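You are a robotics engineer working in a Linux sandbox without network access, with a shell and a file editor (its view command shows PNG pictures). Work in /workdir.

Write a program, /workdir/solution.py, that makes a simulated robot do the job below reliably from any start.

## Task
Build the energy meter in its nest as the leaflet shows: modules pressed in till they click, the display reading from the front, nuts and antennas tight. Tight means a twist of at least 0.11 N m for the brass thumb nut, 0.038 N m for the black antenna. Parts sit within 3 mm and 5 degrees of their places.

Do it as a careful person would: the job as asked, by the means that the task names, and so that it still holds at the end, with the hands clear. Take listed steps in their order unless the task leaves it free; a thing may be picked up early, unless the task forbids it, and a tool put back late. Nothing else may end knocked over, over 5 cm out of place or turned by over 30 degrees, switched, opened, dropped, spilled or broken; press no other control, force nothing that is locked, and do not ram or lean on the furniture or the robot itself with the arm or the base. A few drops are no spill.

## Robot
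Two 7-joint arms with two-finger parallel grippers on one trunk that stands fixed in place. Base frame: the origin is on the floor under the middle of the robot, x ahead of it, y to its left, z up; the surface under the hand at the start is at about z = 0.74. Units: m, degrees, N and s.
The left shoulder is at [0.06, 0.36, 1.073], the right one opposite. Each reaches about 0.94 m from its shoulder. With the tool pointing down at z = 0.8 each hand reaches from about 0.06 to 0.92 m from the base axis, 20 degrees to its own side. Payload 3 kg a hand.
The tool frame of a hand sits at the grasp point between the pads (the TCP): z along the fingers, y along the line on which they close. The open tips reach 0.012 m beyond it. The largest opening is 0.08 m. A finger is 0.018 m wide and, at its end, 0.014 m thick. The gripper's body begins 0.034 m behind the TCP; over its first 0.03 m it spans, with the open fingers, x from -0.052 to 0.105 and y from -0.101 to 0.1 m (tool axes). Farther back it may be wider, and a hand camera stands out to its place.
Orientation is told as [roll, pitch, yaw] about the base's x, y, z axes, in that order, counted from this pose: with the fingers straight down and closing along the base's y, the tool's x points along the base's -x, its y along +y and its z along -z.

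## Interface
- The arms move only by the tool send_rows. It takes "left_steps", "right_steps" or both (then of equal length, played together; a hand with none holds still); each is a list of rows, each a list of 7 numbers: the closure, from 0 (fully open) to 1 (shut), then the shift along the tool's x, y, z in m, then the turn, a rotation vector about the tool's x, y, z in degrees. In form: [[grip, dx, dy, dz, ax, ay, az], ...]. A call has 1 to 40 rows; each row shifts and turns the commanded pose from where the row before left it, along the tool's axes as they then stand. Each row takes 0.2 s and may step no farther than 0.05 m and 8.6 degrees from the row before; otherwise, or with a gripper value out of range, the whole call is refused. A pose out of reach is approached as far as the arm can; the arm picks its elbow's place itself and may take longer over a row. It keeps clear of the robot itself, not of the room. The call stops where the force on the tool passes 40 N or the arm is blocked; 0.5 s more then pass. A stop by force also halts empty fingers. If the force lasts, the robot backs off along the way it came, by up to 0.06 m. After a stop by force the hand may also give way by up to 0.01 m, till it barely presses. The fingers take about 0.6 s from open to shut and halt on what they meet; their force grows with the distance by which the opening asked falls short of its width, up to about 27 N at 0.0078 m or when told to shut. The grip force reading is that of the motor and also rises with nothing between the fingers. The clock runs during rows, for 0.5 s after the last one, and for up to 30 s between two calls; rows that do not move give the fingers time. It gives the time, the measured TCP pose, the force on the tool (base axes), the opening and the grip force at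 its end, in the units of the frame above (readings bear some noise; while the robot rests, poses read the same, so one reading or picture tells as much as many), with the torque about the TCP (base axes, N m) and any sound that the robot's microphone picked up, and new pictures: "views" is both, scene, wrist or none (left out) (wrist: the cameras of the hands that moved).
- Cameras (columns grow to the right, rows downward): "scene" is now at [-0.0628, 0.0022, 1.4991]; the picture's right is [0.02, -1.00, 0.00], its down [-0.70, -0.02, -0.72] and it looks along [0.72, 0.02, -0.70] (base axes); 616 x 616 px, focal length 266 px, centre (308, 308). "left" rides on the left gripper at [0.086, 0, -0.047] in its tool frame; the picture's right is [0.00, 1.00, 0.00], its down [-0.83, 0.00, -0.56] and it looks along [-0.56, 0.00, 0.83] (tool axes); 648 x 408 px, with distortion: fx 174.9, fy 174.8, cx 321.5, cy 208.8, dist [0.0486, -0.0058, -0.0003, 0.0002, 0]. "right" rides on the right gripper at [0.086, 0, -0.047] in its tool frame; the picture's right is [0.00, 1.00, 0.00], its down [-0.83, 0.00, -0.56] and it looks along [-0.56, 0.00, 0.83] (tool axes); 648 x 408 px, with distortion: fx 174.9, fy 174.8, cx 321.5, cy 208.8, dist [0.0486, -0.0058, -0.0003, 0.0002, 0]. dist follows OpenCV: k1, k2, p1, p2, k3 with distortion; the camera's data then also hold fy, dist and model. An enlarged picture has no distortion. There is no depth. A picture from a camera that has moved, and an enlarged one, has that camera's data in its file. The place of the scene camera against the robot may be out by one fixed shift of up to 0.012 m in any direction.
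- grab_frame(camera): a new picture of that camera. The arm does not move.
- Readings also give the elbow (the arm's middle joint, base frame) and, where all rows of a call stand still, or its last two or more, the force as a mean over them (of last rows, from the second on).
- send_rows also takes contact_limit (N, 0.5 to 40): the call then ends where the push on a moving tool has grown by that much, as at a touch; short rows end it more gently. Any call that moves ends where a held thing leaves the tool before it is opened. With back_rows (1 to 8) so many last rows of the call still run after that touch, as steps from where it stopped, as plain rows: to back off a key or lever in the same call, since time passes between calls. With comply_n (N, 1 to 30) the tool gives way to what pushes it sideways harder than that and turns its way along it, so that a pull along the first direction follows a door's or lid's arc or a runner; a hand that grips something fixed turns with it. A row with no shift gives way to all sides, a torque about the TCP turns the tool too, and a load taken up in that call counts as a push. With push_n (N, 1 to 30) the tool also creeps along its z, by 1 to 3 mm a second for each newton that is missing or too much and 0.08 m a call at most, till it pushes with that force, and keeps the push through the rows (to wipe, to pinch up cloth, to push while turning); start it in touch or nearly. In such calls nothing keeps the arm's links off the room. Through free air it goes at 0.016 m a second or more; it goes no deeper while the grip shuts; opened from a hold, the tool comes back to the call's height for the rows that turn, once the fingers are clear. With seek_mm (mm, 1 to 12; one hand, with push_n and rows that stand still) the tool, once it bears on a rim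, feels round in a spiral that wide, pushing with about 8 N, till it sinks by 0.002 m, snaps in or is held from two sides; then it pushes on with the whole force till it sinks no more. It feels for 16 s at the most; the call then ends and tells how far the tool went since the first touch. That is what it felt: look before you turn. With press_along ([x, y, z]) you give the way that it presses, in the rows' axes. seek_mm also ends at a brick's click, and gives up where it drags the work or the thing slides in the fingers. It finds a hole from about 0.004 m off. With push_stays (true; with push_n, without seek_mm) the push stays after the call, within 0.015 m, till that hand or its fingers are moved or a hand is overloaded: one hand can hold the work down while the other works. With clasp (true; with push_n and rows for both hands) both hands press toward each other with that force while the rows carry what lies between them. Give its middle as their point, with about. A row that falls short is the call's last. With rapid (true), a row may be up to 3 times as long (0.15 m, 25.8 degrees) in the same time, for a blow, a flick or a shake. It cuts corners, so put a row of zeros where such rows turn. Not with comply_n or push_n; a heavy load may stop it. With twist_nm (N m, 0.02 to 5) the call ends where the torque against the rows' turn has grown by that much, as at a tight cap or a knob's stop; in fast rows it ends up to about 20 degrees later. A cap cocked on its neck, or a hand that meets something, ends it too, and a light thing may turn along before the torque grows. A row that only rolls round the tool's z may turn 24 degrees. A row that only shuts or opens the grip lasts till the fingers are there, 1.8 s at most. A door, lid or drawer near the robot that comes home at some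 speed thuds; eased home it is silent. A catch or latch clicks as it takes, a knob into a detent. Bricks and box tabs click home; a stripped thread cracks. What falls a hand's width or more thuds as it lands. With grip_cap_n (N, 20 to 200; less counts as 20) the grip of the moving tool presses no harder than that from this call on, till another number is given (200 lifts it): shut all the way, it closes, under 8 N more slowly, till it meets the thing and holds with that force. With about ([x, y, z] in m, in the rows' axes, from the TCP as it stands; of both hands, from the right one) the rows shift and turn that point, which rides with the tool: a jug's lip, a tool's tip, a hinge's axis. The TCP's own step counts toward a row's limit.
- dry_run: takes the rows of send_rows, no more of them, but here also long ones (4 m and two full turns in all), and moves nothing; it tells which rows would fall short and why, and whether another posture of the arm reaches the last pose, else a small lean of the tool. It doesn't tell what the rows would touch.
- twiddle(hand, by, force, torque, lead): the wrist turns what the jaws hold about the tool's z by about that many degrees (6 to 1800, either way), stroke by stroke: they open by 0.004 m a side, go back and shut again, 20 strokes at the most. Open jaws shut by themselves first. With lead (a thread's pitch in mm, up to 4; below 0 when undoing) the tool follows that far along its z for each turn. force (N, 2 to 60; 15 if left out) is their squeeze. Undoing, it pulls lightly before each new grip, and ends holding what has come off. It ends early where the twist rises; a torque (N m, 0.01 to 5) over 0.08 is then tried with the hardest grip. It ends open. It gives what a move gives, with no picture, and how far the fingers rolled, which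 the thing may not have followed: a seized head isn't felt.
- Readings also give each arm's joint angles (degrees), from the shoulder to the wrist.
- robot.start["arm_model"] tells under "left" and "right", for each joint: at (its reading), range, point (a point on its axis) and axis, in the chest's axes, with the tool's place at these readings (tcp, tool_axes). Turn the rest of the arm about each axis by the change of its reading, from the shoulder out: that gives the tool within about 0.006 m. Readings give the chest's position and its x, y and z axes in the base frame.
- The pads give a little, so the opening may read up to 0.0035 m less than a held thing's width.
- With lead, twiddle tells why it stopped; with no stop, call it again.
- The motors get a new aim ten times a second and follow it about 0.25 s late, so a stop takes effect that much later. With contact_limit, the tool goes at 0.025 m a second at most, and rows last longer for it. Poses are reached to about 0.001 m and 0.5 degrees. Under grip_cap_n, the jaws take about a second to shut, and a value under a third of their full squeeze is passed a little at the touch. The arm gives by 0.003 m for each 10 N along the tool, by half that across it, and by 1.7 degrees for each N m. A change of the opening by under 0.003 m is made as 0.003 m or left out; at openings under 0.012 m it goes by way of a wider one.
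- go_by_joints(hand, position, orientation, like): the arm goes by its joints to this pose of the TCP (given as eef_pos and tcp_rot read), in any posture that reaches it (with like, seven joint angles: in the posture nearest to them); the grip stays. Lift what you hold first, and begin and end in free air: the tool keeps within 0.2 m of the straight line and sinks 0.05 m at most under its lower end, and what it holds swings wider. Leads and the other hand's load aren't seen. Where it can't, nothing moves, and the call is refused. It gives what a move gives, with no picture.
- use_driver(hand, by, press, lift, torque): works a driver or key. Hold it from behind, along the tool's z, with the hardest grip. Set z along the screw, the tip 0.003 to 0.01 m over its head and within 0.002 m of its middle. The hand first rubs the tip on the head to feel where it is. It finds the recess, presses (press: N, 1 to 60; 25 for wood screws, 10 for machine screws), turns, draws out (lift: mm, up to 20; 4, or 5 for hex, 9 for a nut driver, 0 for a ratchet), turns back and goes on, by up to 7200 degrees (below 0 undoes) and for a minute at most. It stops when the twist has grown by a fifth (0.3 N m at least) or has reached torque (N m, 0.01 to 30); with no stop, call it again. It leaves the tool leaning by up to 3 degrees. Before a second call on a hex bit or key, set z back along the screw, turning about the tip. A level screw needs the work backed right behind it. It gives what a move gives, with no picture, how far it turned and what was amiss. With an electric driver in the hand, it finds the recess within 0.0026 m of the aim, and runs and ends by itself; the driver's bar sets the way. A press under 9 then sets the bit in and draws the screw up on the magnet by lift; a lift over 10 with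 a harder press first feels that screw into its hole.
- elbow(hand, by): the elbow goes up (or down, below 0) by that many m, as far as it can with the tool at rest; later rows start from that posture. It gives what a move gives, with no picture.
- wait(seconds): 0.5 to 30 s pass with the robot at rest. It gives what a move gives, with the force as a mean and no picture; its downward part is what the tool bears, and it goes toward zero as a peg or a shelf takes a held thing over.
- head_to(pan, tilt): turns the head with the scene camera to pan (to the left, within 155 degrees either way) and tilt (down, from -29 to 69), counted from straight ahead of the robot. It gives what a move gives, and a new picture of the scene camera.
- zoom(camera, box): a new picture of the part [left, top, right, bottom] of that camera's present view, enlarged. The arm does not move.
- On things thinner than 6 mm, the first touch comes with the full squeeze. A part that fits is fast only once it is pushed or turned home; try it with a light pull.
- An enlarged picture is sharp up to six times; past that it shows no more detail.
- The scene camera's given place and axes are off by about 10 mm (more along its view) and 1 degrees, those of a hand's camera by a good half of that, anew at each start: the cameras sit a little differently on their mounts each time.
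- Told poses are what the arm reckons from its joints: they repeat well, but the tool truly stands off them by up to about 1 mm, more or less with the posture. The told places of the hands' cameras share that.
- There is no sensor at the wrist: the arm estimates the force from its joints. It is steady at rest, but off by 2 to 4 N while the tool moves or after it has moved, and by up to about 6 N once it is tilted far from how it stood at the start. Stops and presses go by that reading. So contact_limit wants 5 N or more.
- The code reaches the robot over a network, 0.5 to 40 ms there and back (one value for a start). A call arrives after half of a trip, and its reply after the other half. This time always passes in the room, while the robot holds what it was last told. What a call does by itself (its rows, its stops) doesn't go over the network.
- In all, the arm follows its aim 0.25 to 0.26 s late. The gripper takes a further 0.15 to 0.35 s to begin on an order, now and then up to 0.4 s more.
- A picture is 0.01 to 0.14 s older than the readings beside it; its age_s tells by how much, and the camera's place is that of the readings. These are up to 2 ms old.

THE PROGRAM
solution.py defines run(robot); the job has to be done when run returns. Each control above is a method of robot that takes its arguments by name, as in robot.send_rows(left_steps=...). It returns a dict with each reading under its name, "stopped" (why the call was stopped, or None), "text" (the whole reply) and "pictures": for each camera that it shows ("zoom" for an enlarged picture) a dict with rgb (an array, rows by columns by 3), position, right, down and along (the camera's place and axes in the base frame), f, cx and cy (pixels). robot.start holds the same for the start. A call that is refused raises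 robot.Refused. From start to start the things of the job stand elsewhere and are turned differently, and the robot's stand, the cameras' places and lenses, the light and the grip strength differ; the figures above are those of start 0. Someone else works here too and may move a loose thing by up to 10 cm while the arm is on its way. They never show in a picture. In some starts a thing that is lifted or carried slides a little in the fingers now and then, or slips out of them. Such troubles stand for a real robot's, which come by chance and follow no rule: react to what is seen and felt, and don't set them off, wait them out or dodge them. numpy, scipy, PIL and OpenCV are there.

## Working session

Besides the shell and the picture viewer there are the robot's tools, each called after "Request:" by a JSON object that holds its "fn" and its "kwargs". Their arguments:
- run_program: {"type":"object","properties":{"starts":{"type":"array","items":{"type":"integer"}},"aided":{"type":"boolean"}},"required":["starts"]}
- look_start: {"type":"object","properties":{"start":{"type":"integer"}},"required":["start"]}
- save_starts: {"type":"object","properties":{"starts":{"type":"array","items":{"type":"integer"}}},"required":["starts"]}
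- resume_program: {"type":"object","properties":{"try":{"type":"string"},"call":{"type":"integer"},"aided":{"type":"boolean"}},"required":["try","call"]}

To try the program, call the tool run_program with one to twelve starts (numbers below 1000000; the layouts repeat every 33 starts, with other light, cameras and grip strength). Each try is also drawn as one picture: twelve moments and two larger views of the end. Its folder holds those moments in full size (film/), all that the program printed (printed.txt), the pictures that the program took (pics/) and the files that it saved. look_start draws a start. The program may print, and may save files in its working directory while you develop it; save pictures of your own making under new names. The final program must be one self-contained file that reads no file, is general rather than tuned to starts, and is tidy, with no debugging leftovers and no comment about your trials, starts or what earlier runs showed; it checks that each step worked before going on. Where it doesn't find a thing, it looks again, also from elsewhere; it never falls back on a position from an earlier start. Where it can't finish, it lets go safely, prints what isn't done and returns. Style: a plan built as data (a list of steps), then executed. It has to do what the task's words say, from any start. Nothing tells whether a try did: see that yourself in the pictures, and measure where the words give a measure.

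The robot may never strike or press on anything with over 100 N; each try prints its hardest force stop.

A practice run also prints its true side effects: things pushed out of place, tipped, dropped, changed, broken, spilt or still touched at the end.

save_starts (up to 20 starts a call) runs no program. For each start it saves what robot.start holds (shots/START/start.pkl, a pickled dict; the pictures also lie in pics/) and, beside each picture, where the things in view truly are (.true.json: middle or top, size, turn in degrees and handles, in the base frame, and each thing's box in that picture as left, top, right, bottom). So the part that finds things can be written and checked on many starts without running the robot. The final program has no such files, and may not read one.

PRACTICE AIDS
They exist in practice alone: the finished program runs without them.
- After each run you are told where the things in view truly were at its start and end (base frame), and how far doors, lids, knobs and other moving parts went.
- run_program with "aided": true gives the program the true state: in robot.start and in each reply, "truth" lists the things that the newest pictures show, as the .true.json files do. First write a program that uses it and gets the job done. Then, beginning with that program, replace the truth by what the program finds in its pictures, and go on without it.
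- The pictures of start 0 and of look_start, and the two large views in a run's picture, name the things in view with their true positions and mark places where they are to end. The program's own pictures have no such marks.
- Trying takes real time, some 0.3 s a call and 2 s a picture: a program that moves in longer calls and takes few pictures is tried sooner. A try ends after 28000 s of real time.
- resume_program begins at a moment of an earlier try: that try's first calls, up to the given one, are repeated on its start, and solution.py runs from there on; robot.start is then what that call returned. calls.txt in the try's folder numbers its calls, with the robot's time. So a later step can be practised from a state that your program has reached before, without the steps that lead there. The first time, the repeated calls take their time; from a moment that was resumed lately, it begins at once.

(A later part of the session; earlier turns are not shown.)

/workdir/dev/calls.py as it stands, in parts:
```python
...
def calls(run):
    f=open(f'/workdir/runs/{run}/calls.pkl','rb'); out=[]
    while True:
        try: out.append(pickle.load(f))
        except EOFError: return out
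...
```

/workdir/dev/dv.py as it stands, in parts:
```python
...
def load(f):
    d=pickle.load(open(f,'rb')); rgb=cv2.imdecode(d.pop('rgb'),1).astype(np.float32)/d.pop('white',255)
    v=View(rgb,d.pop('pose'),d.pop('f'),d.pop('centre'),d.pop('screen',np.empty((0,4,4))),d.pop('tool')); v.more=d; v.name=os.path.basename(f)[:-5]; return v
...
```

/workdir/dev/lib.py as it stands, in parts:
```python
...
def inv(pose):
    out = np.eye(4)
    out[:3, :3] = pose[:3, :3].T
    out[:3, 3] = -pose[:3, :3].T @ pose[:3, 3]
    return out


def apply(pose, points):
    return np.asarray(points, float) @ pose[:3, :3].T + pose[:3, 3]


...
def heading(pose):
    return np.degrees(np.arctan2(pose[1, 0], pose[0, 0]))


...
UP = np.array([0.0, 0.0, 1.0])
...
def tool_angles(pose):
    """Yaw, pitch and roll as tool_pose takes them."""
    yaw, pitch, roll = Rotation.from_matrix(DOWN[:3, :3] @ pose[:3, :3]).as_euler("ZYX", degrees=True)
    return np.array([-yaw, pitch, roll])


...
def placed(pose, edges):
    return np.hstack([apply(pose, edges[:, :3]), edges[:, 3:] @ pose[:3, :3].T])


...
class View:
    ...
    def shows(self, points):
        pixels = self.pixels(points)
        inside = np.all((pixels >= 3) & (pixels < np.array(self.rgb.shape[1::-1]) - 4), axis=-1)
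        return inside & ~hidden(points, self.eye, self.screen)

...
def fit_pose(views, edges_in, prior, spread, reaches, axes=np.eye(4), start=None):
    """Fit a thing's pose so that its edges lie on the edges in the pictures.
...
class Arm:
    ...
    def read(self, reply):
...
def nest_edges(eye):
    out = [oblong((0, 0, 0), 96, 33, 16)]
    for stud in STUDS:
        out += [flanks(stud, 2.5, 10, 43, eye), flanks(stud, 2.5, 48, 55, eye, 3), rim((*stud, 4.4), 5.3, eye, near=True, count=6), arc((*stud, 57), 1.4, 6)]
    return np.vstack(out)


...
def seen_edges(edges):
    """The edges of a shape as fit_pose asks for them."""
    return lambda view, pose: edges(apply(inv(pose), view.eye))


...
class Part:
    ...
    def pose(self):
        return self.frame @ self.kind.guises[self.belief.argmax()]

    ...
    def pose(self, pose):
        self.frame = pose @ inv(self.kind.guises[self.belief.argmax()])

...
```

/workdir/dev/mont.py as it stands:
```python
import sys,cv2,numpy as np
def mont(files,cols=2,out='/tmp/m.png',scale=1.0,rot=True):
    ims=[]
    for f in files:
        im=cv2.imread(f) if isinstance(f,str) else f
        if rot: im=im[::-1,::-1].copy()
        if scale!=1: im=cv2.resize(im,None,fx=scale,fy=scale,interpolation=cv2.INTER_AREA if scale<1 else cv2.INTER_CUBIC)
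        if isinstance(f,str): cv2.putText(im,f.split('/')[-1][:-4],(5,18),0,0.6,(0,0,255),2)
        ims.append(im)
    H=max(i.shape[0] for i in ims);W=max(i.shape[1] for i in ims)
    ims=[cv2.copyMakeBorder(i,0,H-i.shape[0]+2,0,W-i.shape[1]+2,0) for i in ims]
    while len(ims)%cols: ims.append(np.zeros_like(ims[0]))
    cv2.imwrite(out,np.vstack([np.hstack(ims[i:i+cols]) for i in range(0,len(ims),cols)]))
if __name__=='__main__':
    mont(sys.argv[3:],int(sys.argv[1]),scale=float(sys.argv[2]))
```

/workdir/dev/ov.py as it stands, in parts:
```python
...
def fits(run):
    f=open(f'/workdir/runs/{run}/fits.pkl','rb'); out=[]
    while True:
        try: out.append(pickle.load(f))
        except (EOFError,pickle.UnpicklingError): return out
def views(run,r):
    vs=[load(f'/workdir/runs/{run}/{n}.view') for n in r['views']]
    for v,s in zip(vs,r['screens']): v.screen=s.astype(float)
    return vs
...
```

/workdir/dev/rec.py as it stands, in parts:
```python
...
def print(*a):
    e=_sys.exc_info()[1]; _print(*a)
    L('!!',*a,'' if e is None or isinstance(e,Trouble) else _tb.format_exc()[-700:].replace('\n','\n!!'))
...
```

```bash
cd /workdir/dev; cat > t_time.py <<'E'
import pickle,sys,re,collections,numpy as np
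run=sys.argv[1]
f=open(f'/workdir/runs/{run}/calls.pkl','rb'); C=[]
while True:
    try: C.append(pickle.load(f))
    except Exception: break
snaps=[(int(m[1]),int(m[2]),int(m[3]),int(m[4])) for m in re.finditer(r'(?m)^ *(\d+) +(\d+)s SNAP (\d+) call \d+ rss \d+ cpu (\d+)',open(f'/workdir/runs/{run}/log.txt').read())]
for a,b in zip(snaps,snaps[1:]):
    clock=C[b[0]][2]['clock']-C[a[0]][2]['clock']
    z=sum(c[0]=='zoom' for c in C[a[0]+1:b[0]+1])
    print('step',a[2],'calls',b[0]-a[0],'zooms',z,'real',b[1]-a[1],'cpu',b[3]-a[3],'sim %.0f'%clock,'ratio %.1f'%((b[1]-a[1]-(b[3]-a[3]))/max(clock-(b[3]-a[3]),1)))
if len(sys.argv)>2:
    for i in range(int(sys.argv[2]),int(sys.argv[3])):
        print(i,C[i][0],'%.1f'%(C[i][2]['clock']-C[i-1][2]['clock']),{k:(len(v) if 'steps' in k else v) for k,v in C[i][1].items() if k!='box'})
E
./p t_time.py 021_start3 676 707; ./p - <<'E'
import pickle
f=open('/workdir/runs/021_start3/calls.pkl','rb'); C=[]
while True:
    try: C.append(pickle.load(f))
    except Exception: break
for c in C[::-1]:
    t=c[2].get('truth')
    if t and any('nut' in str(x) for x in t):
        for x in t: print(str(x)[:400])
        break
E
```

```text
{'name': 'green power board', 'centre': [0.645, 0.089, 0.77], 'size': [0.18, 0.056, 0.017], 'yaw': -90.0, 'tilt': 0, 'foot_top_z': [0.762, 0.779]}
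{'name': 'purple logic board', 'centre': [0.645, 0.089, 0.794], 'size': [0.18, 0.056, 0.013], 'yaw': -90.0, 'tilt': 0, 'foot_top_z': [0.787, 0.8]}
{'name': 'white meter cover', 'centre': [0.645, 0.104, 0.798], 'size': [0.146, 0.056, 0.018], 'yaw': -90.0, 'tilt': 0, 'foot_top_z': [0.789, 0.807]}
{'name': 'cream spacer', 'centre': [0.666, 0.169, 0.776], 'size': [0.012, 0.012, 0.024], 'yaw': -131.0, 'tilt': 0, 'foot_top_z': [0.764, 0.788]}
{'name': 'cream spacer', 'centre': [0.624, 0.039, 0.775], 'size': [0.012, 0.012, 0.024], 'yaw': 109.0, 'tilt': 0, 'foot_top_z': [0.763, 0.787]}
{'name': 'cream spacer', 'centre': [0.666, 0.039, 0.776], 'size': [0.012, 0.012, 0.024], 'yaw': -94.0, 'tilt': 0, 'foot_top_z': [0.764, 0.788]}
{'name': 'cream spacer', 'centre': [0.624, 0.169, 0.776], 'size': [0.012, 0.012, 0.024], 'yaw': 146.0, 'tilt': 0, 'foot_top_z': [0.764, 0.788]}
{'name': 'black supply module', 'centre': [0.645, 0.143, 0.772], 'size': [0.022, 0.034, 0.016], 'yaw': -90.0, 'tilt': 0, 'foot_top_z': [0.764, 0.78]}
{'name': 'blue transformer', 'centre': [0.645, 0.063, 0.773], 'size': [0.014, 0.02, 0.019], 'yaw': -90.0, 'tilt': 0, 'foot_top_z': [0.764, 0.783]}
{'name': 'blue transformer', 'centre': [0.645, 0.111, 0.773], 'size': [0.014, 0.02, 0.019], 'yaw': 90.0, 'tilt': 0, 'foot_top_z': [0.764, 0.783]}
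{'name': 'blue transformer', 'centre': [0.645, 0.087, 0.773], 'size': [0.014, 0.02, 0.019], 'yaw': -90.0, 'tilt': 0, 'foot_top_z': [0.764, 0.783]}
{'name': 'display module', 'centre': [0.645, 0.137, 0.796], 'size': [0.04, 0.026, 0.013], 'yaw': -90.0, 'tilt': 0, 'foot_top_z': [0.789, 0.802]}
{'name': 'brown radio module', 'centre': [0.645, 0.067, 0.796], 'size': [0.03, 0.022, 0.013], 'yaw': -90.0, 'tilt': 0, 'foot_top_z': [0.789, 0.802]}
{'name': 'brass thumb nut', 'centre': [0.665, 0.169, 0.814], 'size': [0.018, 0.018, 0.013], 'yaw': -144.0, 'tilt': 0, 'foot_top_z': [0.807, 0.82]}
{'name': 'brass thumb nut', 'centre': [0.623, 0.169, 0.814], 'size': [0.018, 0.018, 0.013], 'yaw': -114.0, 'tilt': 0, 'foot_top_z': [0.807, 0.82]}
{'name': 'brass thumb nut', 'centre': [0.665, 0.039, 0.814], 'size': [0.018, 0.018, 0.013], 'yaw': -9.0, 'tilt': 0, 'foot_top_z': [0.807, 0.82]}Traceback (most recent call last):
  File "/workdir/dev/t_time.py", line 9, in <module>
    clock=C[b[0]][2]['clock']-C[a[0]][2]['clock']
          ~~~~~~~~~~^^^^^^^^^
KeyError: 'clock'
```

```bash
cd /workdir/dev; sed -i "s/^snaps=/last=0\nfor c in C: last=c[2].get('clock',last); c[2]['clock']=last\nsnaps=/" t_time.py; ./p t_time.py 021_start3; for r in 018_start0 020_start6 020_start4; do echo $r; ./p t_time.py $r; done; grep -n "SNAP\|TIME\|GAVE" ../runs/021_start[12467]/log.txt | cut -c1-120
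```

```text
step 0 calls 28 zooms 9 real 53 cpu 5 sim 38 ratio 1.4
step 1 calls 7 zooms 6 real 166 cpu 56 sim 4 ratio 110.0
step 2 calls 36 zooms 6 real 120 cpu 1 sim 99 ratio 1.2
step 3 calls 99 zooms 22 real 234 cpu 15 sim 156 ratio 1.6
step 4 calls 23 zooms 5 real 56 cpu 2 sim 41 ratio 1.4
step 5 calls 109 zooms 21 real 187 cpu 14 sim 194 ratio 1.0
step 6 calls 67 zooms 12 real 172 cpu 13 sim 126 ratio 1.4
step 7 calls 25 zooms 5 real 62 cpu 2 sim 44 ratio 1.4
step 8 calls 45 zooms 8 real 118 cpu 2 sim 78 ratio 1.5
step 9 calls 46 zooms 8 real 134 cpu 2 sim 73 ratio 1.9
step 10 calls 26 zooms 5 real 70 cpu 1 sim 44 ratio 1.6
step 11 calls 28 zooms 5 real 78 cpu 1 sim 44 ratio 1.8
step 12 calls 27 zooms 6 real 63 cpu 3 sim 39 ratio 1.7
step 13 calls 25 zooms 5 real 61 cpu 3 sim 40 ratio 1.6
step 14 calls 23 zooms 5 real 90 cpu 2 sim 39 ratio 2.4
step 15 calls 28 zooms 6 real 73 cpu 2 sim 38 ratio 2.0
step 16 calls 33 zooms 5 real 972 cpu 1 sim 228 ratio 4.3
step 17 calls 31 zooms 5 real 581 cpu 2 sim 221 ratio 2.6
step 18 calls 30 zooms 5 real 533 cpu 1 sim 224 ratio 2.4
step 19 calls 39 zooms 5 real 783 cpu 1 sim 313 ratio 2.5
018_start0
020_start6
step 0 calls 25 zooms 8 real 38 cpu 1 sim 33 ratio 1.2
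step 1 calls 7 zooms 6 real 92 cpu 49 sim 4 ratio 43.0
step 2 calls 38 zooms 6 real 88 cpu 2 sim 99 ratio 0.9
020_start4
../runs/021_start1/log.txt:1:   0    0s SNAP 0 call 0 rss 90 cpu 0
../runs/021_start1/log.txt:9:  28   51s SNAP 1 call 28 rss 477 cpu 5
../runs/021_start1/log.txt:21:  35  227s SNAP 2 call 35 rss 477 cpu 65
../runs/021_start1/log.txt:86:  35  227s !! GAVE UP 2
../runs/021_start2/log.txt:1:   0    0s SNAP 0 call 0 rss 90 cpu 0
../runs/021_start2/log.txt:9:  28   49s SNAP 1 call 28 rss 477 cpu 5
../runs/021_start2/log.txt:21:  35  212s SNAP 2 call 35 rss 477 cpu 61
../runs/021_start2/log.txt:98:  83  343s !! GAVE UP 2
../runs/021_start4/log.txt:1:   0    0s SNAP 0 call 0 rss 90 cpu 0
../runs/021_start4/log.txt:9:  28   42s SNAP 1 call 28 rss 477 cpu 5
../runs/021_start4/log.txt:21:  35  201s SNAP 2 call 35 rss 477 cpu 59
../runs/021_start4/log.txt:92:  66  276s !! GAVE UP 2
../runs/021_start6/log.txt:1:   0    0s SNAP 0 call 0 rss 90 cpu 0
../runs/021_start6/log.txt:9:  28   53s SNAP 1 call 28 rss 441 cpu 5
../runs/021_start6/log.txt:21:  35  225s SNAP 2 call 35 rss 441 cpu 63
../runs/021_start6/log.txt:99:  85  373s !! GAVE UP 2
../runs/021_start7/log.txt:1:   0    0s SNAP 0 call 0 rss 90 cpu 0
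../runs/021_start7/log.txt:9:  28   44s SNAP 1 call 28 rss 477 cpu 5
../runs/021_start7/log.txt:21:  35  204s SNAP 2 call 35 rss 477 cpu 62
../runs/021_start7/log.txt:86:  35  205s !! GAVE UP 2
```

```bash
cd /workdir/dev; grep -v "elbow\|  mark" ../runs/021_start3/log.txt | sed -n '19,150p' | cut -c1-210
```

```text
  35  208s   detect radio module 16s 0.77 0.49 0.48
  35  219s   detect spacer 11s 0.77 0.70 0.69 0.67 0.62 0.60
  35  219s SNAP 2 call 35 rss 477 cpu 61
  35  219s STEP 2 set aside antenna
  38  248s   locate antenna 0.66 [744.6  60.5 786.1] y0.0 t0.0 off [2.05 0.08 0.26]
  38  249s   plan 0s left [744.6  60.5 818.1] [-90.  -0.   0.] > [486.5 389.2 809.8] [105.   0.   0.] w 11.8 last True cost 1.3
  41  254s   refine antenna 0.73 [745.1  61.5 787. ] y0.0 t0.0 moved [0.54 1.07 0.92]
  49  274s   hold antenna 0.80 [487.5 388.8 798.6] y-165.5 t0.1 moved [-0.18  0.2  -0.3 ] [ 0.   -0.09 -0.  ]
  50  277s    . send_rows {'contact_limit': 6} [486.6 390.  810.7] F [-0.2, -1.4, 0.2] gap 10.0 
  55  289s   locate antenna 0.67 [744.8 116.4 786.1] y0.0 t0.0 off [1.46 0.42 0.27]
  55  289s   plan 0s left [744.8 116.4 818.1] [60.  0.  0.] > [ 484.2 -210.8  809.8] [135.   0.   0.] w 11.8 last True cost 1.4
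  58  295s   refine antenna 0.73 [744.6 115.8 786.5] y0.0 t0.0 moved [-0.15 -0.62  0.47]
  68  330s   hold antenna 0.94 [ 484.4 -211.2  797.1] y75.0 t0.2 moved [-0.08  0.36 -0.44] [-0.07 -0.18 -0.  ]
  69  335s    . send_rows {'contact_limit': 6} [ 484.  -210.2  810.7] F [0.0, -1.1, 1.0] gap 9.8 stopped in row 13 (left hand): touch
  71  339s SNAP 3 call 71 rss 477 cpu 62
  71  339s STEP 3 lay power board
  75  352s   locate power board 0.28 [738.1 368.1 752.6] y-96.0 t6.2 moved [-2.29  0.61  0.17]
  75  352s   locate power board 0.28 [738.1 368.1 752.6] y-96.0 t6.2 off [-2.9  -2.31  0.35]
  75  352s   plan 0s left [737.5 364.1 762.3] [-96.   -6.1  -0.8] > [645.3  83.6 772.4] [-90.2   0.    0. ] w 56.0 last True cost 2.2
  78  360s   refine power board 0.18 [736.8 368.8 752.9] y-93.9 t6.2 moved [-1.28  0.68  0.35]
  78  360s !! lay power board: the power board has been moved 
  83  372s   detect power board 3s 0.31
  87  382s   locate power board 0.68 [736.3 368.3 759. ] y-93.4 t0.4 moved [ 0.    0.   -0.01]
  87  382s   locate power board 0.68 [736.3 368.3 759. ] y-93.4 t0.4 off [-2.42 -0.31  6.75]
  90  386s   locate power board 0.68 [736.5 368.3 758.7] y-93.4 t0.3 moved [-0.1  -0.22  0.4 ]
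  90  386s   locate power board 0.68 [736.5 368.3 758.7] y-93.4 t0.3 off [ 0.18  0.06 -0.3 ]
  90  386s   plan 0s left [737.4 383.4 766.4] [-93.4  -0.3   0.1] > [645.4 103.6 771. ] [-90.2   0.    0. ] w 56.0 last True cost 1.3
  93  395s   refine power board 0.65 [736.5 370.5 759.6] y-93.4 t0.1 moved [0.01 2.18 0.88]
 101  414s   hold power board 0.58 [536.6  88.  835.3] y-90.2 t0.6 moved [-0.06 -0.04 -0.23] [-0.01 -0.14  0.09]
 105  420s   hold power board 0.58 [646.1  88.4 821.8] y-90.3 t0.3 moved [-0.08 -0.02  0.07] [-0.01 -0.02  0.1 ]
 105  420s   fit align NEST 0.71 [645.   88.7 757.2] y-90.5 t0.0 moved [-0.36  0.06  0.44] [ 0.    0.   -0.26]
 107  423s   home [646.  103.6 772. ] [-90.4   0.1   0.1]
 108  425s    . send_rows {'contact_limit': 10} [646.7 103.8 825. ] F [1.0, -2.6, 1.4] gap 54.8 stopped in row 8 (left hand): touch
 114  434s   hold power board 0.59 [535.3  89.4 835.9] y-90.7 t0.3 moved [ 0.37 -0.01  0.06] [ 0.02  0.21 -0.12]
 118  440s   hold power board 0.57 [645.2  88.2 821.4] y-90.2 t0.2 moved [-0.33 -0.01 -0.03] [-0.01  0.07  0.02]
 118  440s   fit align NEST 0.70 [645.2  88.9 757.3] y-90.5 t0.0 moved [-0.19  0.29  0.54] [ 0.    0.   -0.28]
 120  442s   home [646.2 103.8 772. ] [-90.5  -0.1   0.1]
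 121  446s    . send_rows {'contact_limit': 10} [646.1 104.3 820.7] F [-2.4, -1.2, 4.4] gap 54.8 
 122  449s    . send_rows {'contact_limit': 10} [646.7 102.1 804.3] F [0.1, -4.2, 0.8] gap 54.8 stopped in row 8 (left hand): touch
 123  460s    . send_rows {'push_n': 10, 'seek_mm': 3} [646.1 100.9 804.1] F [0.2, -1.6, -0.5] gap 54.8 the left tool went since the first touch: [-0.0004, -0.0017, -0.0004]|stopped in row 3 (left hand): it san
 123  460s   pushed [646.1 100.9 804.1] [ 0.2 -1.6 -0.5] False
 129  473s   hold power board 0.40 [535.3  89.6 835.2] y-90.3 t0.1 moved [ 0.69 -0.05  0.42] [ 0.01 -0.02 -0.02]
 133  483s   hold power board 0.46 [646.  88. 821.] y-90.4 t6.0 moved [-0.78  0.34  1.68] [-0.04  6.35  0.01]
 133  483s   fit align NEST 0.68 [645.3  89.3 757.4] y-90.4 t0.0 moved [-0.1   0.74  0.61] [-0.  -0.  -0.2]
 133  483s !! lay power board: the power board has turned in the fingers 
 138  496s   hold power board 0.77 [380.2  29.4 761.2] y-94.2 t0.6 moved [-0.04  0.47 -0.46] [-0.02  0.49  0.34]
 139  500s    . send_rows {'contact_limit': 6} [380.9  45.7 753.7] F [-0.6, -1.4, -1.4] gap 54.8 stopped in row 11 (left hand): touch
 144  511s   locate power board 0.69 [380.2  27.3 741.8] y-93.7 t0.2 moved [-0.01  0.02  0.14]
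 144  511s   locate power board 0.69 [380.2  27.3 741.8] y-93.7 t0.2 off [ 0.38 -2.42 -3.74]
 144  511s   plan 0s right [380.   25.3 754.6] [86.3  0.2  0.1] > [645.4  86.6 776. ] [89.8  0.   0. ] w 24.4 last True cost 2.4
 149  521s   refine power board 0.70 [380.2  27.9 741.3] y-93.3 t0.2 moved [ 0.02  0.6  -0.54]
 157  538s   hold power board 0.69 [536.1  88.7 834.5] y-90.6 t0.5 moved [-0.47 -0.31 -0.12] [-0.03 -0.15  0.  ]
 161  547s   hold power board 0.77 [646.3  87.6 821. ] y-90.6 t0.2 moved [-0.04 -0.15  0.12] [-0.01 -0.06  0.14]
 161  547s   fit align NEST 0.75 [645.6  88.5 756.7] y-90.1 t0.0 moved [ 0.2  -0.1  -0.14] [-0.01  0.    0.08]
 163  551s   home [645.8  86.2 775.6] [89.9  0.1 -0.2]
 164  554s    . send_rows {'contact_limit': 10} [646.3  86.4 823.2] F [-0.8, -0.3, -0.9] gap 23.6 
 165  561s    . send_rows {'contact_limit': 10} [645.9  86.3 775.6] F [0.1, 0.5, 1.7] gap 23.6 
 170  573s   count_in power board 0.66 [645.9  87.6 762.7] y-89.8 t0.2 moved [ 0.33 -1.04 -0.38]
 170  573s SNAP 4 call 170 rss 486 cpu 77
 170  573s STEP 4 press supply module
 173  580s   locate supply module 0.54 [745.9 -75.6 755.8] y90.8 t0.0 off [ 0.    0.89 -0.05]
 173  580s   plan 0s right [745.9 -75.6 770.3] [90.8  0.   0. ] > [645.6 142.6 785.7] [89.8  0.   0. ] w 34.0 last True cost 1.7
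 176  585s   refine supply module 0.92 [747.4 -76.1 754.9] y-89.8 t0.0 moved [ 1.51 -0.42 -0.94]
 184  603s   hold supply module 0.95 [646.  142.5 780.6] y-90.4 t0.6 moved [-0.77  0.27  0.6 ] [-0.    0.44  0.03]
 185  604s   fit align POWER 0.82 [646.1  87.7 762.6] y-89.9 t0.0 moved [ 0.72 -0.93 -0.56] [-0.02 -0.    0.35]
 187  606s   home [645.8 140.5 786. ] [90.3 -0.4  0.1]
 188  609s    . send_rows {'contact_limit': 7} [646.6 141.  787.3] F [-0.5, 1.3, 2.3] gap 32.8 
 189  624s    . send_rows {'push_n': 28, 'seek_mm': 3} [644.6 140.9 786. ] F [-0.2, 2.0, 0.6] gap 32.8 the right tool went since the first touch: [-0.0019, 0.0, -0.0012]|heard: snap|stopped in row 3 (right hand
 189  624s   pushed [644.6 140.9 786. ] [-0.2  2.   0.6] True
 193  629s   count_in supply module 0.56 [645.4 141.7 770. ] y-89.9 t1.1 moved [ 0.58 -0.57 -0.63]
 193  629s SNAP 5 call 193 rss 486 cpu 79
 193  629s STEP 5 press transformer
 196  634s   locate transformer 0.76 [ 593.  -133.2  754.7] y109.1 t90.0 off [-1.25  0.32 -0.11]
 199  639s   refine transformer 0.80 [ 593.9 -132.4  754.5] y103.9 t90.0 moved [ 0.84  0.85 -0.33]
 203  645s   refine transformer 0.87 [ 594.7 -135.   753.8] y86.3 t90.0 moved [ 0.84 -2.68 -1.04]
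 203  647s   plan 2s right [ 597.3 -146.5  764.5] [102.7 -35.    0. ] > [389.6 -30.4 761. ] [ 0. 55. -0.] w 20.0 last False cost 3.8
 207  652s   refine transformer 0.51 [ 594.6 -135.2  753.4] y-55.9 t90.0 moved [-0.15 -0.21 -1.4 ]
 215  669s   hold transformer 0.96 [380.5 -30.1 768.6] y180.0 t0.3 moved [-0.04 -0.09  0.86] [ 0.01 -0.03 -0.02]
 216  672s    . send_rows {'contact_limit': 6} [390.1 -29.7 763.1] F [1.4, -0.3, 0.3] gap 18.8 stopped in row 12 (right hand): touch
 221  678s   locate transformer 0.82 [379.7 -30.  749.8] y0.2 t0.0 off [ 0.24 -0.38 -1.37]
 221  679s   plan 0s left [379.7 -30.  762.8] [-179.8    0.    -0. ] > [645.4 110.6 785.7] [-90.2   0.    0. ] w 20.0 last True cost 1.4
 226  688s   refine transformer 0.01 [382.1 -33.4 749.2] y-179.7 t0.0 moved [ 2.39 -3.32 -0.66]
 226  688s !! press transformer: the transformer has been moved 
 231  695s   detect transformer 0s 0.64
 234  699s   locate transformer 0.54 [348.8 -83.7 749.7] y-0.0 t0.0 off [0.45 0.79 0.42]
 239  707s   locate transformer 0.41 [ 633.7 -215.8  754.6] y-147.8 t90.0 off [ 0.63 -1.26 -0.22]
 243  713s   refine transformer 0.80 [ 636.2 -213.9  754.2] y9.2 t90.0 moved [ 2.52  1.83 -0.63]
 243  713s   plan 0s left [ 649.2 -213.4  754.8] [ 9.2 90.  -6.7] > [645.4 110.6 785.7] [-90.2   0.    0. ] w 20.0 last True cost inf
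 243  714s   plan 1s right [ 637.  -215.3  764.6] [120.  12.   0.] > [438.3 -91.4 756.6] [30. 12.  0.] w 27.58630862440182 last True cost 1.6
 243  714s   plan 0s right [ 637.  -215.3  764.6] [120.  12.   0.] > [438.6  29.4 756.6] [-0. 12.  0.] w 27.58630862440182 last True cost 1.6
 246  719s   refine transformer 0.66 [ 635.1 -215.6  754.7] y159.3 t90.0 moved [-1.05 -1.68 -0.07]
 254  735s    . send_rows {'contact_limit': 6} [439.3  30.2 756.8] F [-0.8, 0.5, 1.0] gap 18.0 stopped in row 14 (right hand): touch
 259  741s   locate transformer 0.60 [446.7  28.3 746.9] y-142.6 t90.0 off [ 5.91 -2.15  0.05]
 263  746s   refine transformer 0.81 [447.3  27.5 746. ] y-100.9 t90.0 moved [ 0.61 -0.78 -0.81]
 263  748s   plan 2s right [447.   15.8 756.5] [ 88.4 -35.   -0. ] > [440.1  39.  761. ] [90. 55.  0.] w 20.0 last False cost 3.8
 267  752s   refine transformer 0.62 [446.9  27.8 745.5] y-90.9 t90.0 moved [-0.4   0.29 -1.35]
 276  765s   hold transformer 0.98 [440.5  29.8 768.3] y-90.0 t0.2 moved [-0.14 -0.03  0.57] [-0.01 -0.01 -0.  ]
 277  768s    . send_rows {'contact_limit': 6} [440.1  40.2 763.6] F [3.5, 1.4, -2.9] gap 18.8 stopped in row 13 (right hand): touch
 282  774s   locate transformer 0.78 [439.7  28.5 749.5] y90.0 t0.0 off [-0.41 -0.79 -2.05]
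 282  774s   plan 0s right [439.7  28.5 762.5] [90.  0.  0.] > [645.4 110.6 785.7] [89.8  0.   0. ] w 20.0 last True cost 1.1
 285  777s   refine transformer 0.86 [439.9  28.1 749.4] y-89.8 t0.0 moved [ 0.23 -0.34 -0.09]
 293  788s   hold transformer 0.99 [645.8 110.2 782.7] y-90.3 t0.1 moved [-0.11 -0.14 -0.21] [-0.03 -0.15  0.01]
 294  789s   fit align POWER 0.55 [645.5  88.4 762.9] y-90.0 t0.0 moved [ 0.15 -0.23 -0.35] [-0.01  0.    0.24]
 296  791s   home [645.6 110.3 784.7] [90.   0.4  0. ]
 297  794s    . send_rows {'contact_limit': 7} [646.  110.3 788.3] F [-0.3, 1.1, -0.1] gap 19.0 stopped in row 11 (right hand): touch
 298  812s    . send_rows {'push_n': 28, 'seek_mm': 3} [645.7 108.2 785.5] F [-0.9, 1.3, 1.8] gap 19.0 the right tool went since the first touch: [-0.0007, -0.0025, -0.0011]|heard: snap|stopped in row 3 (right 
 298  812s   pushed [645.7 108.2 785.5] [-0.9  1.3  1.8] True
 302  816s   count_in transformer 0.53 [646.6 108.3 773. ] y-89.5 t0.9 moved [ 0.9  -0.2  -0.09]
 302  816s SNAP 6 call 302 rss 611 cpu 93
 302  816s STEP 6 press transformer
 306  823s   locate transformer 0.82 [ 781.6 -196.6  754.3] y-81.6 t90.0 off [-4.71  2.2   7.48]
 310  829s   refine transformer 0.82 [ 781.4 -195.7  754.6] y-99.6 t90.0 moved [-0.16  0.87  0.31]
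 310  836s   plan 7s right [ 782.7 -195.   764.4] [30.2 12.   0. ] > [381.6  88.9 756.6] [-30.  12.  -0.] w 19.0 last False cost 5.4
 313  847s   refine transformer 0.82 [ 781.8 -197.   754.6] y-88.4 t90.0 moved [ 0.37 -1.27 -0.03]
 321  865s   hold transformer 0.93 [381.9  90.4 768.4] y99.1 t89.8 moved [ 0.15  0.19 -0.04] [ 0.05 -0.1  -0.01]
 322  868s    . send_rows {'contact_limit': 6} [382.6  89.3 756.9] F [-0.4, 0.1, -0.3] gap 18.0 
 327  873s   locate transformer 0.37 [381.   89.  746.8] y0.6 t90.0 off [ 0.19 -1.36 -0.05]
 327  875s   plan 1s right [386.9  99.2 756.5] [-120.2  -35.    -0. ] > [388.7  84.8 761. ] [-30.  55.  -0.] w 20.0 last False cost 3.7
 331  888s   refine transformer 0.48 [383.3  90.7 745.6] y84.7 t90.0 moved [ 2.29  1.64 -1.16]
 341  918s   hold transformer 0.89 [381.2  90.1 768.4] y150.1 t0.4 moved [-0.18  0.28  1.03] [-0.04  0.04  0.07]
 342  923s    . send_rows {'contact_limit': 6} [390.7  85.  762.9] F [0.2, -1.3, 1.4] gap 19.0 stopped in row 13 (right hand): touch
 348  935s   locate transformer 0.55 [380.7  90.1 749.3] y149.7 t0.0 off [-0.13 -0.23 -1.41]
 348  935s   plan 0s right [380.7  90.1 762.3] [149.7   0.    0. ] > [645.4  86.6 785.7] [89.8  0.   0. ] w 20.0 last True cost 1.1
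 352  944s   refine transformer 0.84 [383.3  89.2 749.1] y149.2 t0.0 moved [ 2.54 -0.98 -0.24]
 360  962s   hold transformer 0.98 [645.5  85.7 782.4] y89.6 t0.2 moved [ 0.04 -0.36 -0.09] [-0.   -0.14 -0.02]
 361  963s   fit align POWER 0.50 [646.6  88.6 763.3] y-90.1 t0.0 moved [1.28 0.01 0.06] [-0.   -0.    0.14]
 363  966s   home [646.7  86.7 785.6] [89.9  0.2  0.2]
 364  973s    . send_rows {'contact_limit': 7} [647.   86.7 789.6] F [-0.5, 2.0, -0.5] gap 19.0 stopped in row 11 (right hand): touch
 365  981s    . send_rows {'push_n': 28, 'seek_mm': 3} [646.4  86.6 785.8] F [-2.4, 0.0, 3.4] gap 19.0 the right tool went since the first touch: [-0.0008, -0.0006, -0.0036]|heard: snap|stopped in row 3 (right 
 365  981s   pushed [646.4  86.6 785.8] [-2.4  0.   3.4] True
 369  988s   count_in transformer 0.52 [646.7  86.1 773. ] y90.1 t0.3 moved [ 0.4  -0.46  0.03]
 369  988s SNAP 7 call 369 rss 894 cpu 106
```

```bash
cd /workdir/dev; cat ov.py; cat dv.py | head -40; cat calls.py; cat d_all.py d_res.py; cat > t_truth.py <<'E'
import pickle,sys
def calls(run):
    f=open(f'/workdir/runs/{run}/calls.pkl','rb'); C=[]
    while True:
        try: C.append(pickle.load(f))
        except Exception: return C
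if __name__=='__main__':
    C=calls(sys.argv[1]); last=None
    for i in range(int(sys.argv[3]),int(sys.argv[4])):
        for x in C[i][2].get('truth') or []:
            s=(x['centre'],x['yaw'],x['tilt'])
            if sys.argv[2] in x['name'] and s!=last: print(i,C[i][0],x['name'],*s); last=s
E
./p t_truth.py 021_start3 power 0 175
```

```text
"""ov.py RUN COLS SIZE sel...   sel: call numbers a-b, tag or KIND names (all must match); 'raw' = no dots, 'wide' = whole picture"""
from dv import *
def fits(run):
    f=open(f'/workdir/runs/{run}/fits.pkl','rb'); out=[]
    while True:
        try: out.append(pickle.load(f))
        except (EOFError,pickle.UnpicklingError): return out
def views(run,r):
    vs=[load(f'/workdir/runs/{run}/{n}.view') for n in r['views']]
    for v,s in zip(vs,r['screens']): v.screen=s.astype(float)
    return vs
def tile(v,k,pose,size,label,raw=False,margin=1.25):
    p=v.aimed_at(pose[:3,3],k.radius*margin,k.radius*margin*2/size); return upright(v,bgr(p) if raw else drawn(p,k,pose),label)
if __name__=='__main__':
    sel=sys.argv[4:]; ims=[]; size=int(sys.argv[3])
    for run in sys.argv[1].split(','):
      for r in fits(run):
        rng=[s for s in sel if s[0].isdigit()]; tags=[s for s in sel if s.islower() and s not in('raw','wide','last')]; kinds=[s for s in sel if s.isupper()]
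        if rng and not any(int(s.split('-')[0])<=r['n']<=int(s.split('-')[-1]) for s in rng): continue
        if tags and r['tag'] not in tags or kinds and r['kind'] not in kinds or r['kind'] in (None,'BENCH'): continue
        for v in views(run,r)[-1 if 'last' in sel else 0:]:
            k=getattr(lib,r['kind']); lab=f"{r['n']} {r['tag'][:6]} {r['share']:.2f}"
            ims.append(cv2.resize(upright(v,bgr(v) if 'raw' in sel else drawn(v,k,r['pose']),lab),None,fx=size/v.rgb.shape[1],fy=size/v.rgb.shape[1]) if 'wide' in sel else tile(v,k,r['pose'],size,lab,'raw' in sel))
    mont(ims,int(sys.argv[2]),rot=False); print(len(ims))
import pickle,sys,cv2,numpy as np,glob,os
sys.path.insert(0,'/workdir/dev')
from mont import mont
import lib
from lib import *
lib.PLATED=MARKED[TRANSFORMER]
np.set_printoptions(precision=2,suppress=True,linewidth=160)
def load(f):
    d=pickle.load(open(f,'rb')); rgb=cv2.imdecode(d.pop('rgb'),1).astype(np.float32)/d.pop('white',255)
    v=View(rgb,d.pop('pose'),d.pop('f'),d.pop('centre'),d.pop('screen',np.empty((0,4,4))),d.pop('tool')); v.more=d; v.name=os.path.basename(f)[:-5]; return v
def bgr(v,up=1):
    im=np.ascontiguousarray(np.clip(v.rgb*255,0,255).astype(np.uint8)[...,::-1])
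    return cv2.resize(im,None,fx=up,fy=up,interpolation=cv2.INTER_CUBIC) if up!=1 else im
def upright(v,im,label=None):
    if v.tool is not None: im=im[::-1,::-1].copy()
    cv2.putText(im,label or getattr(v,'name',''),(5,18),0,0.6,(0,0,255),2); return im
def dots(v,im,pts,col=(0,255,255),up=1,r=1):
    for p in v.pixels(np.asarray(pts)[:,:3]): cv2.circle(im,tuple(int(round(c*16)) for c in (p+.5)*up-.5),int(r*16),col,-1,cv2.LINE_AA,4)
    return im
def show(vs,cols=2,scale=1.0,out='/tmp/m.png'):
    mont([upright(v,bgr(v)) for v in vs],cols,out,scale,False)
def drawn(v,kind,pose,im=None,col=(0,255,255),up=1):
    if im is None: im=bgr(v,up)
    e=placed(pose,(kind.edges if hasattr(kind,'edges') else kind)(apply(inv(pose),v.eye))); return dots(v,im,e[v.shows(e[:,:3])],col,up)
def desc(T):
    return f'{T[:3,3].round(1)} yaw {heading(T):.1f} tilt {angle(T[:3,2],UP):.1f}'
if __name__=='__main__':
    show([load(f) for f in sys.argv[3:]],int(sys.argv[1]),float(sys.argv[2]))
import pickle,sys,numpy as np
np.set_printoptions(precision=1,suppress=True,linewidth=200)
def calls(run):
    f=open(f'/workdir/runs/{run}/calls.pkl','rb'); out=[]
    while True:
        try: out.append(pickle.load(f))
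        except EOFError: return out
if __name__=='__main__':
    C=calls(sys.argv[1]); h=sys.argv[2]
    for i in range(int(sys.argv[3]),int(sys.argv[4])+1):
        n,kw,r=C[i]; rows=kw.get(h+'_steps'); o={k:v for k,v in kw.items() if not k.endswith('_steps')}
        if n=='zoom': continue
        print(i,n,o,(len(rows),np.sum(rows,0)[1:4]*1000,np.sum(rows,0)[4:]) if rows else '','t',r['clock'],np.array(r[h+'_eef_pos'])*1000,r[h+'_tcp_rot'],'F',r[h+'_contact_force'],r[h+'_ft_torque'],'gap',r[h+'_finger_gap'],r[h+'_grasp_force'],r['stopped'])
        if len(sys.argv)>5: print('    ',[l for l in r['text'].split('\n') if not l.startswith(('left_','right_','ch','cl','head'))],[k for k in r if not k.startswith(('left_','right_','ch','cl','head'))])
def run(robot):
    job=Job(Rec(robot))
    try: L('RESULT',steps(job,0,@J@)); job.withdraw()
    except _Out: pass
def run(robot):
    robot=Rec(robot); job=unsnap('/workdir/runs/@RUN@/state_@I@.pkl')
    try: L('RESULT',steps(job,@I@,@J@)); job.withdraw()
    except _Out: pass
0 start green power board [0.736, 0.371, 0.765] -93.0 0
97 send_rows green power board [0.737, 0.371, 0.765] -94.0 0
98 send_rows green power board [0.736, 0.37, 0.79] -94.0 0
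99 send_rows green power board [0.538, 0.088, 0.841] -91.0 1
103 send_rows green power board [0.647, 0.089, 0.827] -91.0 0
106 send_rows green power board [0.646, 0.089, 0.825] -91.0 0
108 send_rows green power board [0.647, 0.089, 0.822] -91.0 0
109 wait green power board [0.646, 0.089, 0.822] -91.0 0
110 send_rows green power board [0.646, 0.089, 0.826] -91.0 1
111 send_rows green power board [0.536, 0.089, 0.841] -91.0 1
116 send_rows green power board [0.646, 0.089, 0.827] -91.0 0
119 send_rows green power board [0.646, 0.09, 0.825] -91.0 0
121 send_rows green power board [0.646, 0.089, 0.817] -91.0 4
122 send_rows green power board [0.647, 0.086, 0.796] -91.0 18
123 send_rows green power board [0.646, 0.085, 0.796] -91.0 18
125 send_rows green power board [0.646, 0.087, 0.822] -91.0 17
126 send_rows green power board [0.536, 0.088, 0.837] -90.0 13
127 elbow green power board [0.537, 0.088, 0.838] -90.0 13
131 send_rows green power board [0.647, 0.088, 0.827] -90.0 7
135 send_rows green power board [0.647, 0.087, 0.855] -90.0 7
136 send_rows green power board [0.381, 0.03, 0.768] -94.0 1
137 wait green power board [0.381, 0.03, 0.767] -94.0 1
139 send_rows green power board [0.38, 0.03, 0.752] -93.0 0
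140 send_rows green power board [0.38, 0.03, 0.748] -93.0 0
153 send_rows green power board [0.381, 0.03, 0.748] -94.0 0
154 send_rows green power board [0.38, 0.029, 0.773] -94.0 0
155 send_rows green power board [0.536, 0.09, 0.842] -91.0 0
159 send_rows green power board [0.646, 0.09, 0.828] -91.0 0
160 wait green power board [0.646, 0.089, 0.828] -91.0 0
162 send_rows green power board [0.646, 0.089, 0.826] -90.0 0
164 send_rows green power board [0.646, 0.09, 0.818] -90.0 0
165 send_rows green power board [0.646, 0.09, 0.77] -90.0 0
```

```bash
cd /workdir/dev; cat > t_free.py <<'E'
from ov import *
for run in sys.argv[1:]:
  print(run)
  for r in fits(run):
    if r['kind']=='NEST' and r['tag'] in('align','find_nest','<genexpr>'):
        for v in views(run,r):
            f=fit_pose([v],seen_edges(nest_edges),r['pose'],[5,5,5,3,3,3],(1.5,1,0.7,0.5,0.4,0.4))
            e=placed(f.pose,nest_edges(apply(inv(f.pose),v.eye)))
            up=f.pose[:3,2]; rv=np.degrees(np.cross(UP,up))
            print(r['n'],v.name,'tool',v.tool[:3,3].round(0),tool_angles(v.tool).round(0),'n',v.shows(e[:,:3]).sum(),'%.2f'%f.share,f.pose[:3,3].round(1),'yaw %.2f'%heading(f.pose),'tilt in tool',(rv@v.tool[:3,:3]).round(2),'| con',r['pose'][:3,3].round(1),'%.2f'%heading(r['pose']))
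E
./p t_free.py 021_start3 018_start0 2>&1 | cut -c1-200; sed -n 1,12p ../runs/021_start3/log.txt | cut -c1-200
```

```text
021_start3
105 v0105 tool [647. 103. 830.] [-90.   0.  -0.] n 16 1.00 [645.   89.6 757.3] yaw -90.37 tilt in tool [-0.01  0.04  0.  ] | con [645.   88.7 757.2] -90.48
105 v0105_20 tool [538. 103. 843.] [-90.  -0.  -0.] n 113 0.91 [644.6  88.7 757.6] yaw -90.42 tilt in tool [ 0.38 -0.03 -0.  ] | con [645.   88.7 757.2] -90.48
118 v0118 tool [646. 103. 830.] [-90.  -0.   0.] n 16 1.00 [645.2  89.4 757.4] yaw -90.50 tilt in tool [ 0.    0.02 -0.  ] | con [645.2  88.9 757.3] -90.49
118 v0118_23 tool [536. 104. 844.] [-91.   0.   0.] n 126 0.91 [644.7  88.9 757.8] yaw -90.48 tilt in tool [ 0.34 -0.04  0.  ] | con [645.2  88.9 757.3] -90.49
133 v0133 tool [647. 103. 831.] [-90.  -0.   0.] n 16 1.00 [645.3  89.7 757.4] yaw -90.47 tilt in tool [ 0.    0.01 -0.  ] | con [645.3  89.3 757.4] -90.42
133 v0133_26 tool [536. 104. 844.] [-90.  -0.   0.] n 135 0.83 [644.9  89.3 758. ] yaw -90.40 tilt in tool [ 0.36 -0.06 -0.  ] | con [645.3  89.3 757.4] -90.42
161 v0161 tool [646.  85. 834.] [89.  0. -0.] n 16 1.00 [645.6  88.5 756.7] yaw -90.14 tilt in tool [-0.    0.01  0.  ] | con [645.6  88.5 756.7] -90.13
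161 v0161_32 tool [536.  86. 847.] [89.  0.  0.] n 103 0.94 [645.8  88.5 756.5] yaw -90.13 tilt in tool [ 0.07  0.13 -0.  ] | con [645.6  88.5 756.7] -90.13
430 v0429 tool [666. 168. 843.] [-90.   0.  -0.] n 35 1.00 [644.1  89.6 757.1] yaw -90.34 tilt in tool [-0.14  0.5   0.  ] | con [644.   89.2 756.9] -90.31
430 v0430 tool [666. 168. 843.] [-90.   0.  -0.] n 60 0.92 [644.1  89.4 757.2] yaw -90.31 tilt in tool [-0.08  0.38  0.  ] | con [644.   89.2 756.9] -90.31
476 v0475 tool [625. 169. 847.] [-60.  -0.   0.] n 50 0.80 [643.7  88.9 758.2] yaw -90.40 tilt in tool [ 0.11 -0.17  0.  ] | con [643.8  89.  757.6] -90.38
476 v0476 tool [625. 169. 847.] [-60.  -0.   0.] n 91 0.84 [643.7  89.3 758.1] yaw -90.30 tilt in tool [-0.02  0.01  0.  ] | con [643.8  89.  757.6] -90.38
502 v0501 tool [667.  38. 844.] [90. -0. -0.] n 18 0.61 [645.2  88.2 756.2] yaw -90.08 tilt in tool [ 0.14  0.1  -0.  ] | con [645.1  87.6 756.6] -90.10
502 v0502 tool [667.  38. 844.] [90. -0. -0.] n 75 0.58 [645.   87.7 756.7] yaw -90.03 tilt in tool [-0.08 -0.08  0.  ] | con [645.1  87.6 756.6] -90.10
530 v0529 tool [625.  39. 844.] [-90.   0.  -0.] n 16 1.00 [644.8  88.9 758.1] yaw -90.28 tilt in tool [0.12 0.02 0.  ] | con [644.9  88.7 757.8] -90.23
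530 v0530 tool [625.  39. 844.] [-90.   0.  -0.] n 49 0.92 [645.   88.2 757.1] yaw -90.46 tilt in tool [ 0.08 -0.5  -0.  ] | con [644.9  88.7 757.8] -90.23
557 v0557 tool [645. 104. 829.] [-90.  -0.  -0.] n 16 1.00 [645.1  89.  756.8] yaw -90.41 tilt in tool [0.   0.03 0.  ] | con [645.1  88.4 756.7] -90.37
557 v0557_107 tool [535. 104. 843.] [-90.  -0.  -0.] n 56 0.81 [644.6  88.3 757.3] yaw -90.40 tilt in tool [ 0.22  0.05 -0.  ] | con [645.1  88.4 756.7] -90.37
633 v0633 tool [645. 104. 842.] [90. -0.  0.] n 0 0.00 [645.4  88.4 756.9] yaw -90.24 tilt in tool [ 0.  0. -0.] | con [645.4  88.4 756.9] -90.24
633 v0633_123 tool [536. 104. 856.] [90. -0.  0.] n 60 0.52 [644.8  88.4 757.4] yaw -89.98 tilt in tool [-0.14  0.1   0.  ] | con [645.4  88.4 756.9] -90.24
659 v0658 tool [665. 168. 837.] [-90.  -0.  -0.] n 5 0.19 [644.8  88.4 756.8] yaw -90.46 tilt in tool [-0.08  0.03  0.  ] | con [645.   88.4 756.8] -90.29
659 v0659 tool [665. 168. 837.] [-90.  -0.  -0.] n 31 0.76 [644.8  89.  757.3] yaw -90.37 tilt in tool [-0.26  0.2   0.  ] | con [645.   88.4 756.8] -90.29
690 v0689 tool [625. 169. 837.] [-60.  -0.  -0.] n 13 0.81 [644.9  88.1 756.9] yaw -90.28 tilt in tool [-0.43  0.09  0.  ] | con [645.   88.6 756.7] -90.33
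690 v0690 tool [625. 169. 837.] [-60.  -0.  -0.] n 32 0.82 [643.9  88.5 756.5] yaw -90.52 tilt in tool [ 0.29 -0.23 -0.  ] | con [645.   88.6 756.7] -90.33
722 v0721 tool [666.  39. 837.] [-91.  -0.  -0.] n 7 0.44 [644.5  89.5 757.4] yaw -90.41 tilt in tool [-0.03 -0.38 -0.  ] | con [644.3  89.  757.1] -90.35
722 v0722 tool [666.  39. 837.] [-91.  -0.  -0.] n 23 0.65 [644.3  88.8 757.2] yaw -90.45 tilt in tool [-0.38  0.05  0.  ] | con [644.3  89.  757.1] -90.35
753 v0752 tool [624.  39. 835.] [15.  0.  0.] n 0 0.00 [645.4  89.  756.7] yaw -90.10 tilt in tool [0. 0. 0.] | con [645.4  89.  756.7] -90.10
753 v0753 tool [624.  39. 835.] [15.  0.  0.] n 25 1.00 [645.5  89.1 756.6] yaw -89.86 tilt in tool [ 0.05  0.05 -0.  ] | con [645.4  89.  756.7] -90.10
018_start0
   0    0s SNAP 0 call 0 rss 90 cpu 0
   0    0s STEP 0 take bearings
   7   10s   fit calibrate None 0.80 [ -2.1  -4.8 -12.4] y-0.2 t0.7 moved [ -2.14  -4.76 -12.39] [ 0.55 -0.35 -0.24]
  15   24s   fit calibrate None 0.98 [-7.1  4.9  0.4] y-0.1 t0.3 moved [-7.13  4.92  0.43] [-0.29 -0.1  -0.13]
  18   34s   mat [643.2  70.2 760.8] y-0.4 t1.2
  21   42s   nest [645.2  89.7 740.1] y-0.5 t0.0
  24   45s   nest [644.7  89.7 740.3] y-0.4 t0.0
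  28   53s   nest [646.   87.5 739.3] y0.0 t0.0
  28   53s SNAP 1 call 28 rss 477 cpu 5
  28   53s STEP 1 survey
  35   72s   detect power board 11s 0.39
  35   82s   detect logic board 9s 0.40
```

```bash
cd /workdir/dev; ./p ov.py 021_start3 2 640 wide 101-105 157-161
```

```text
8
```

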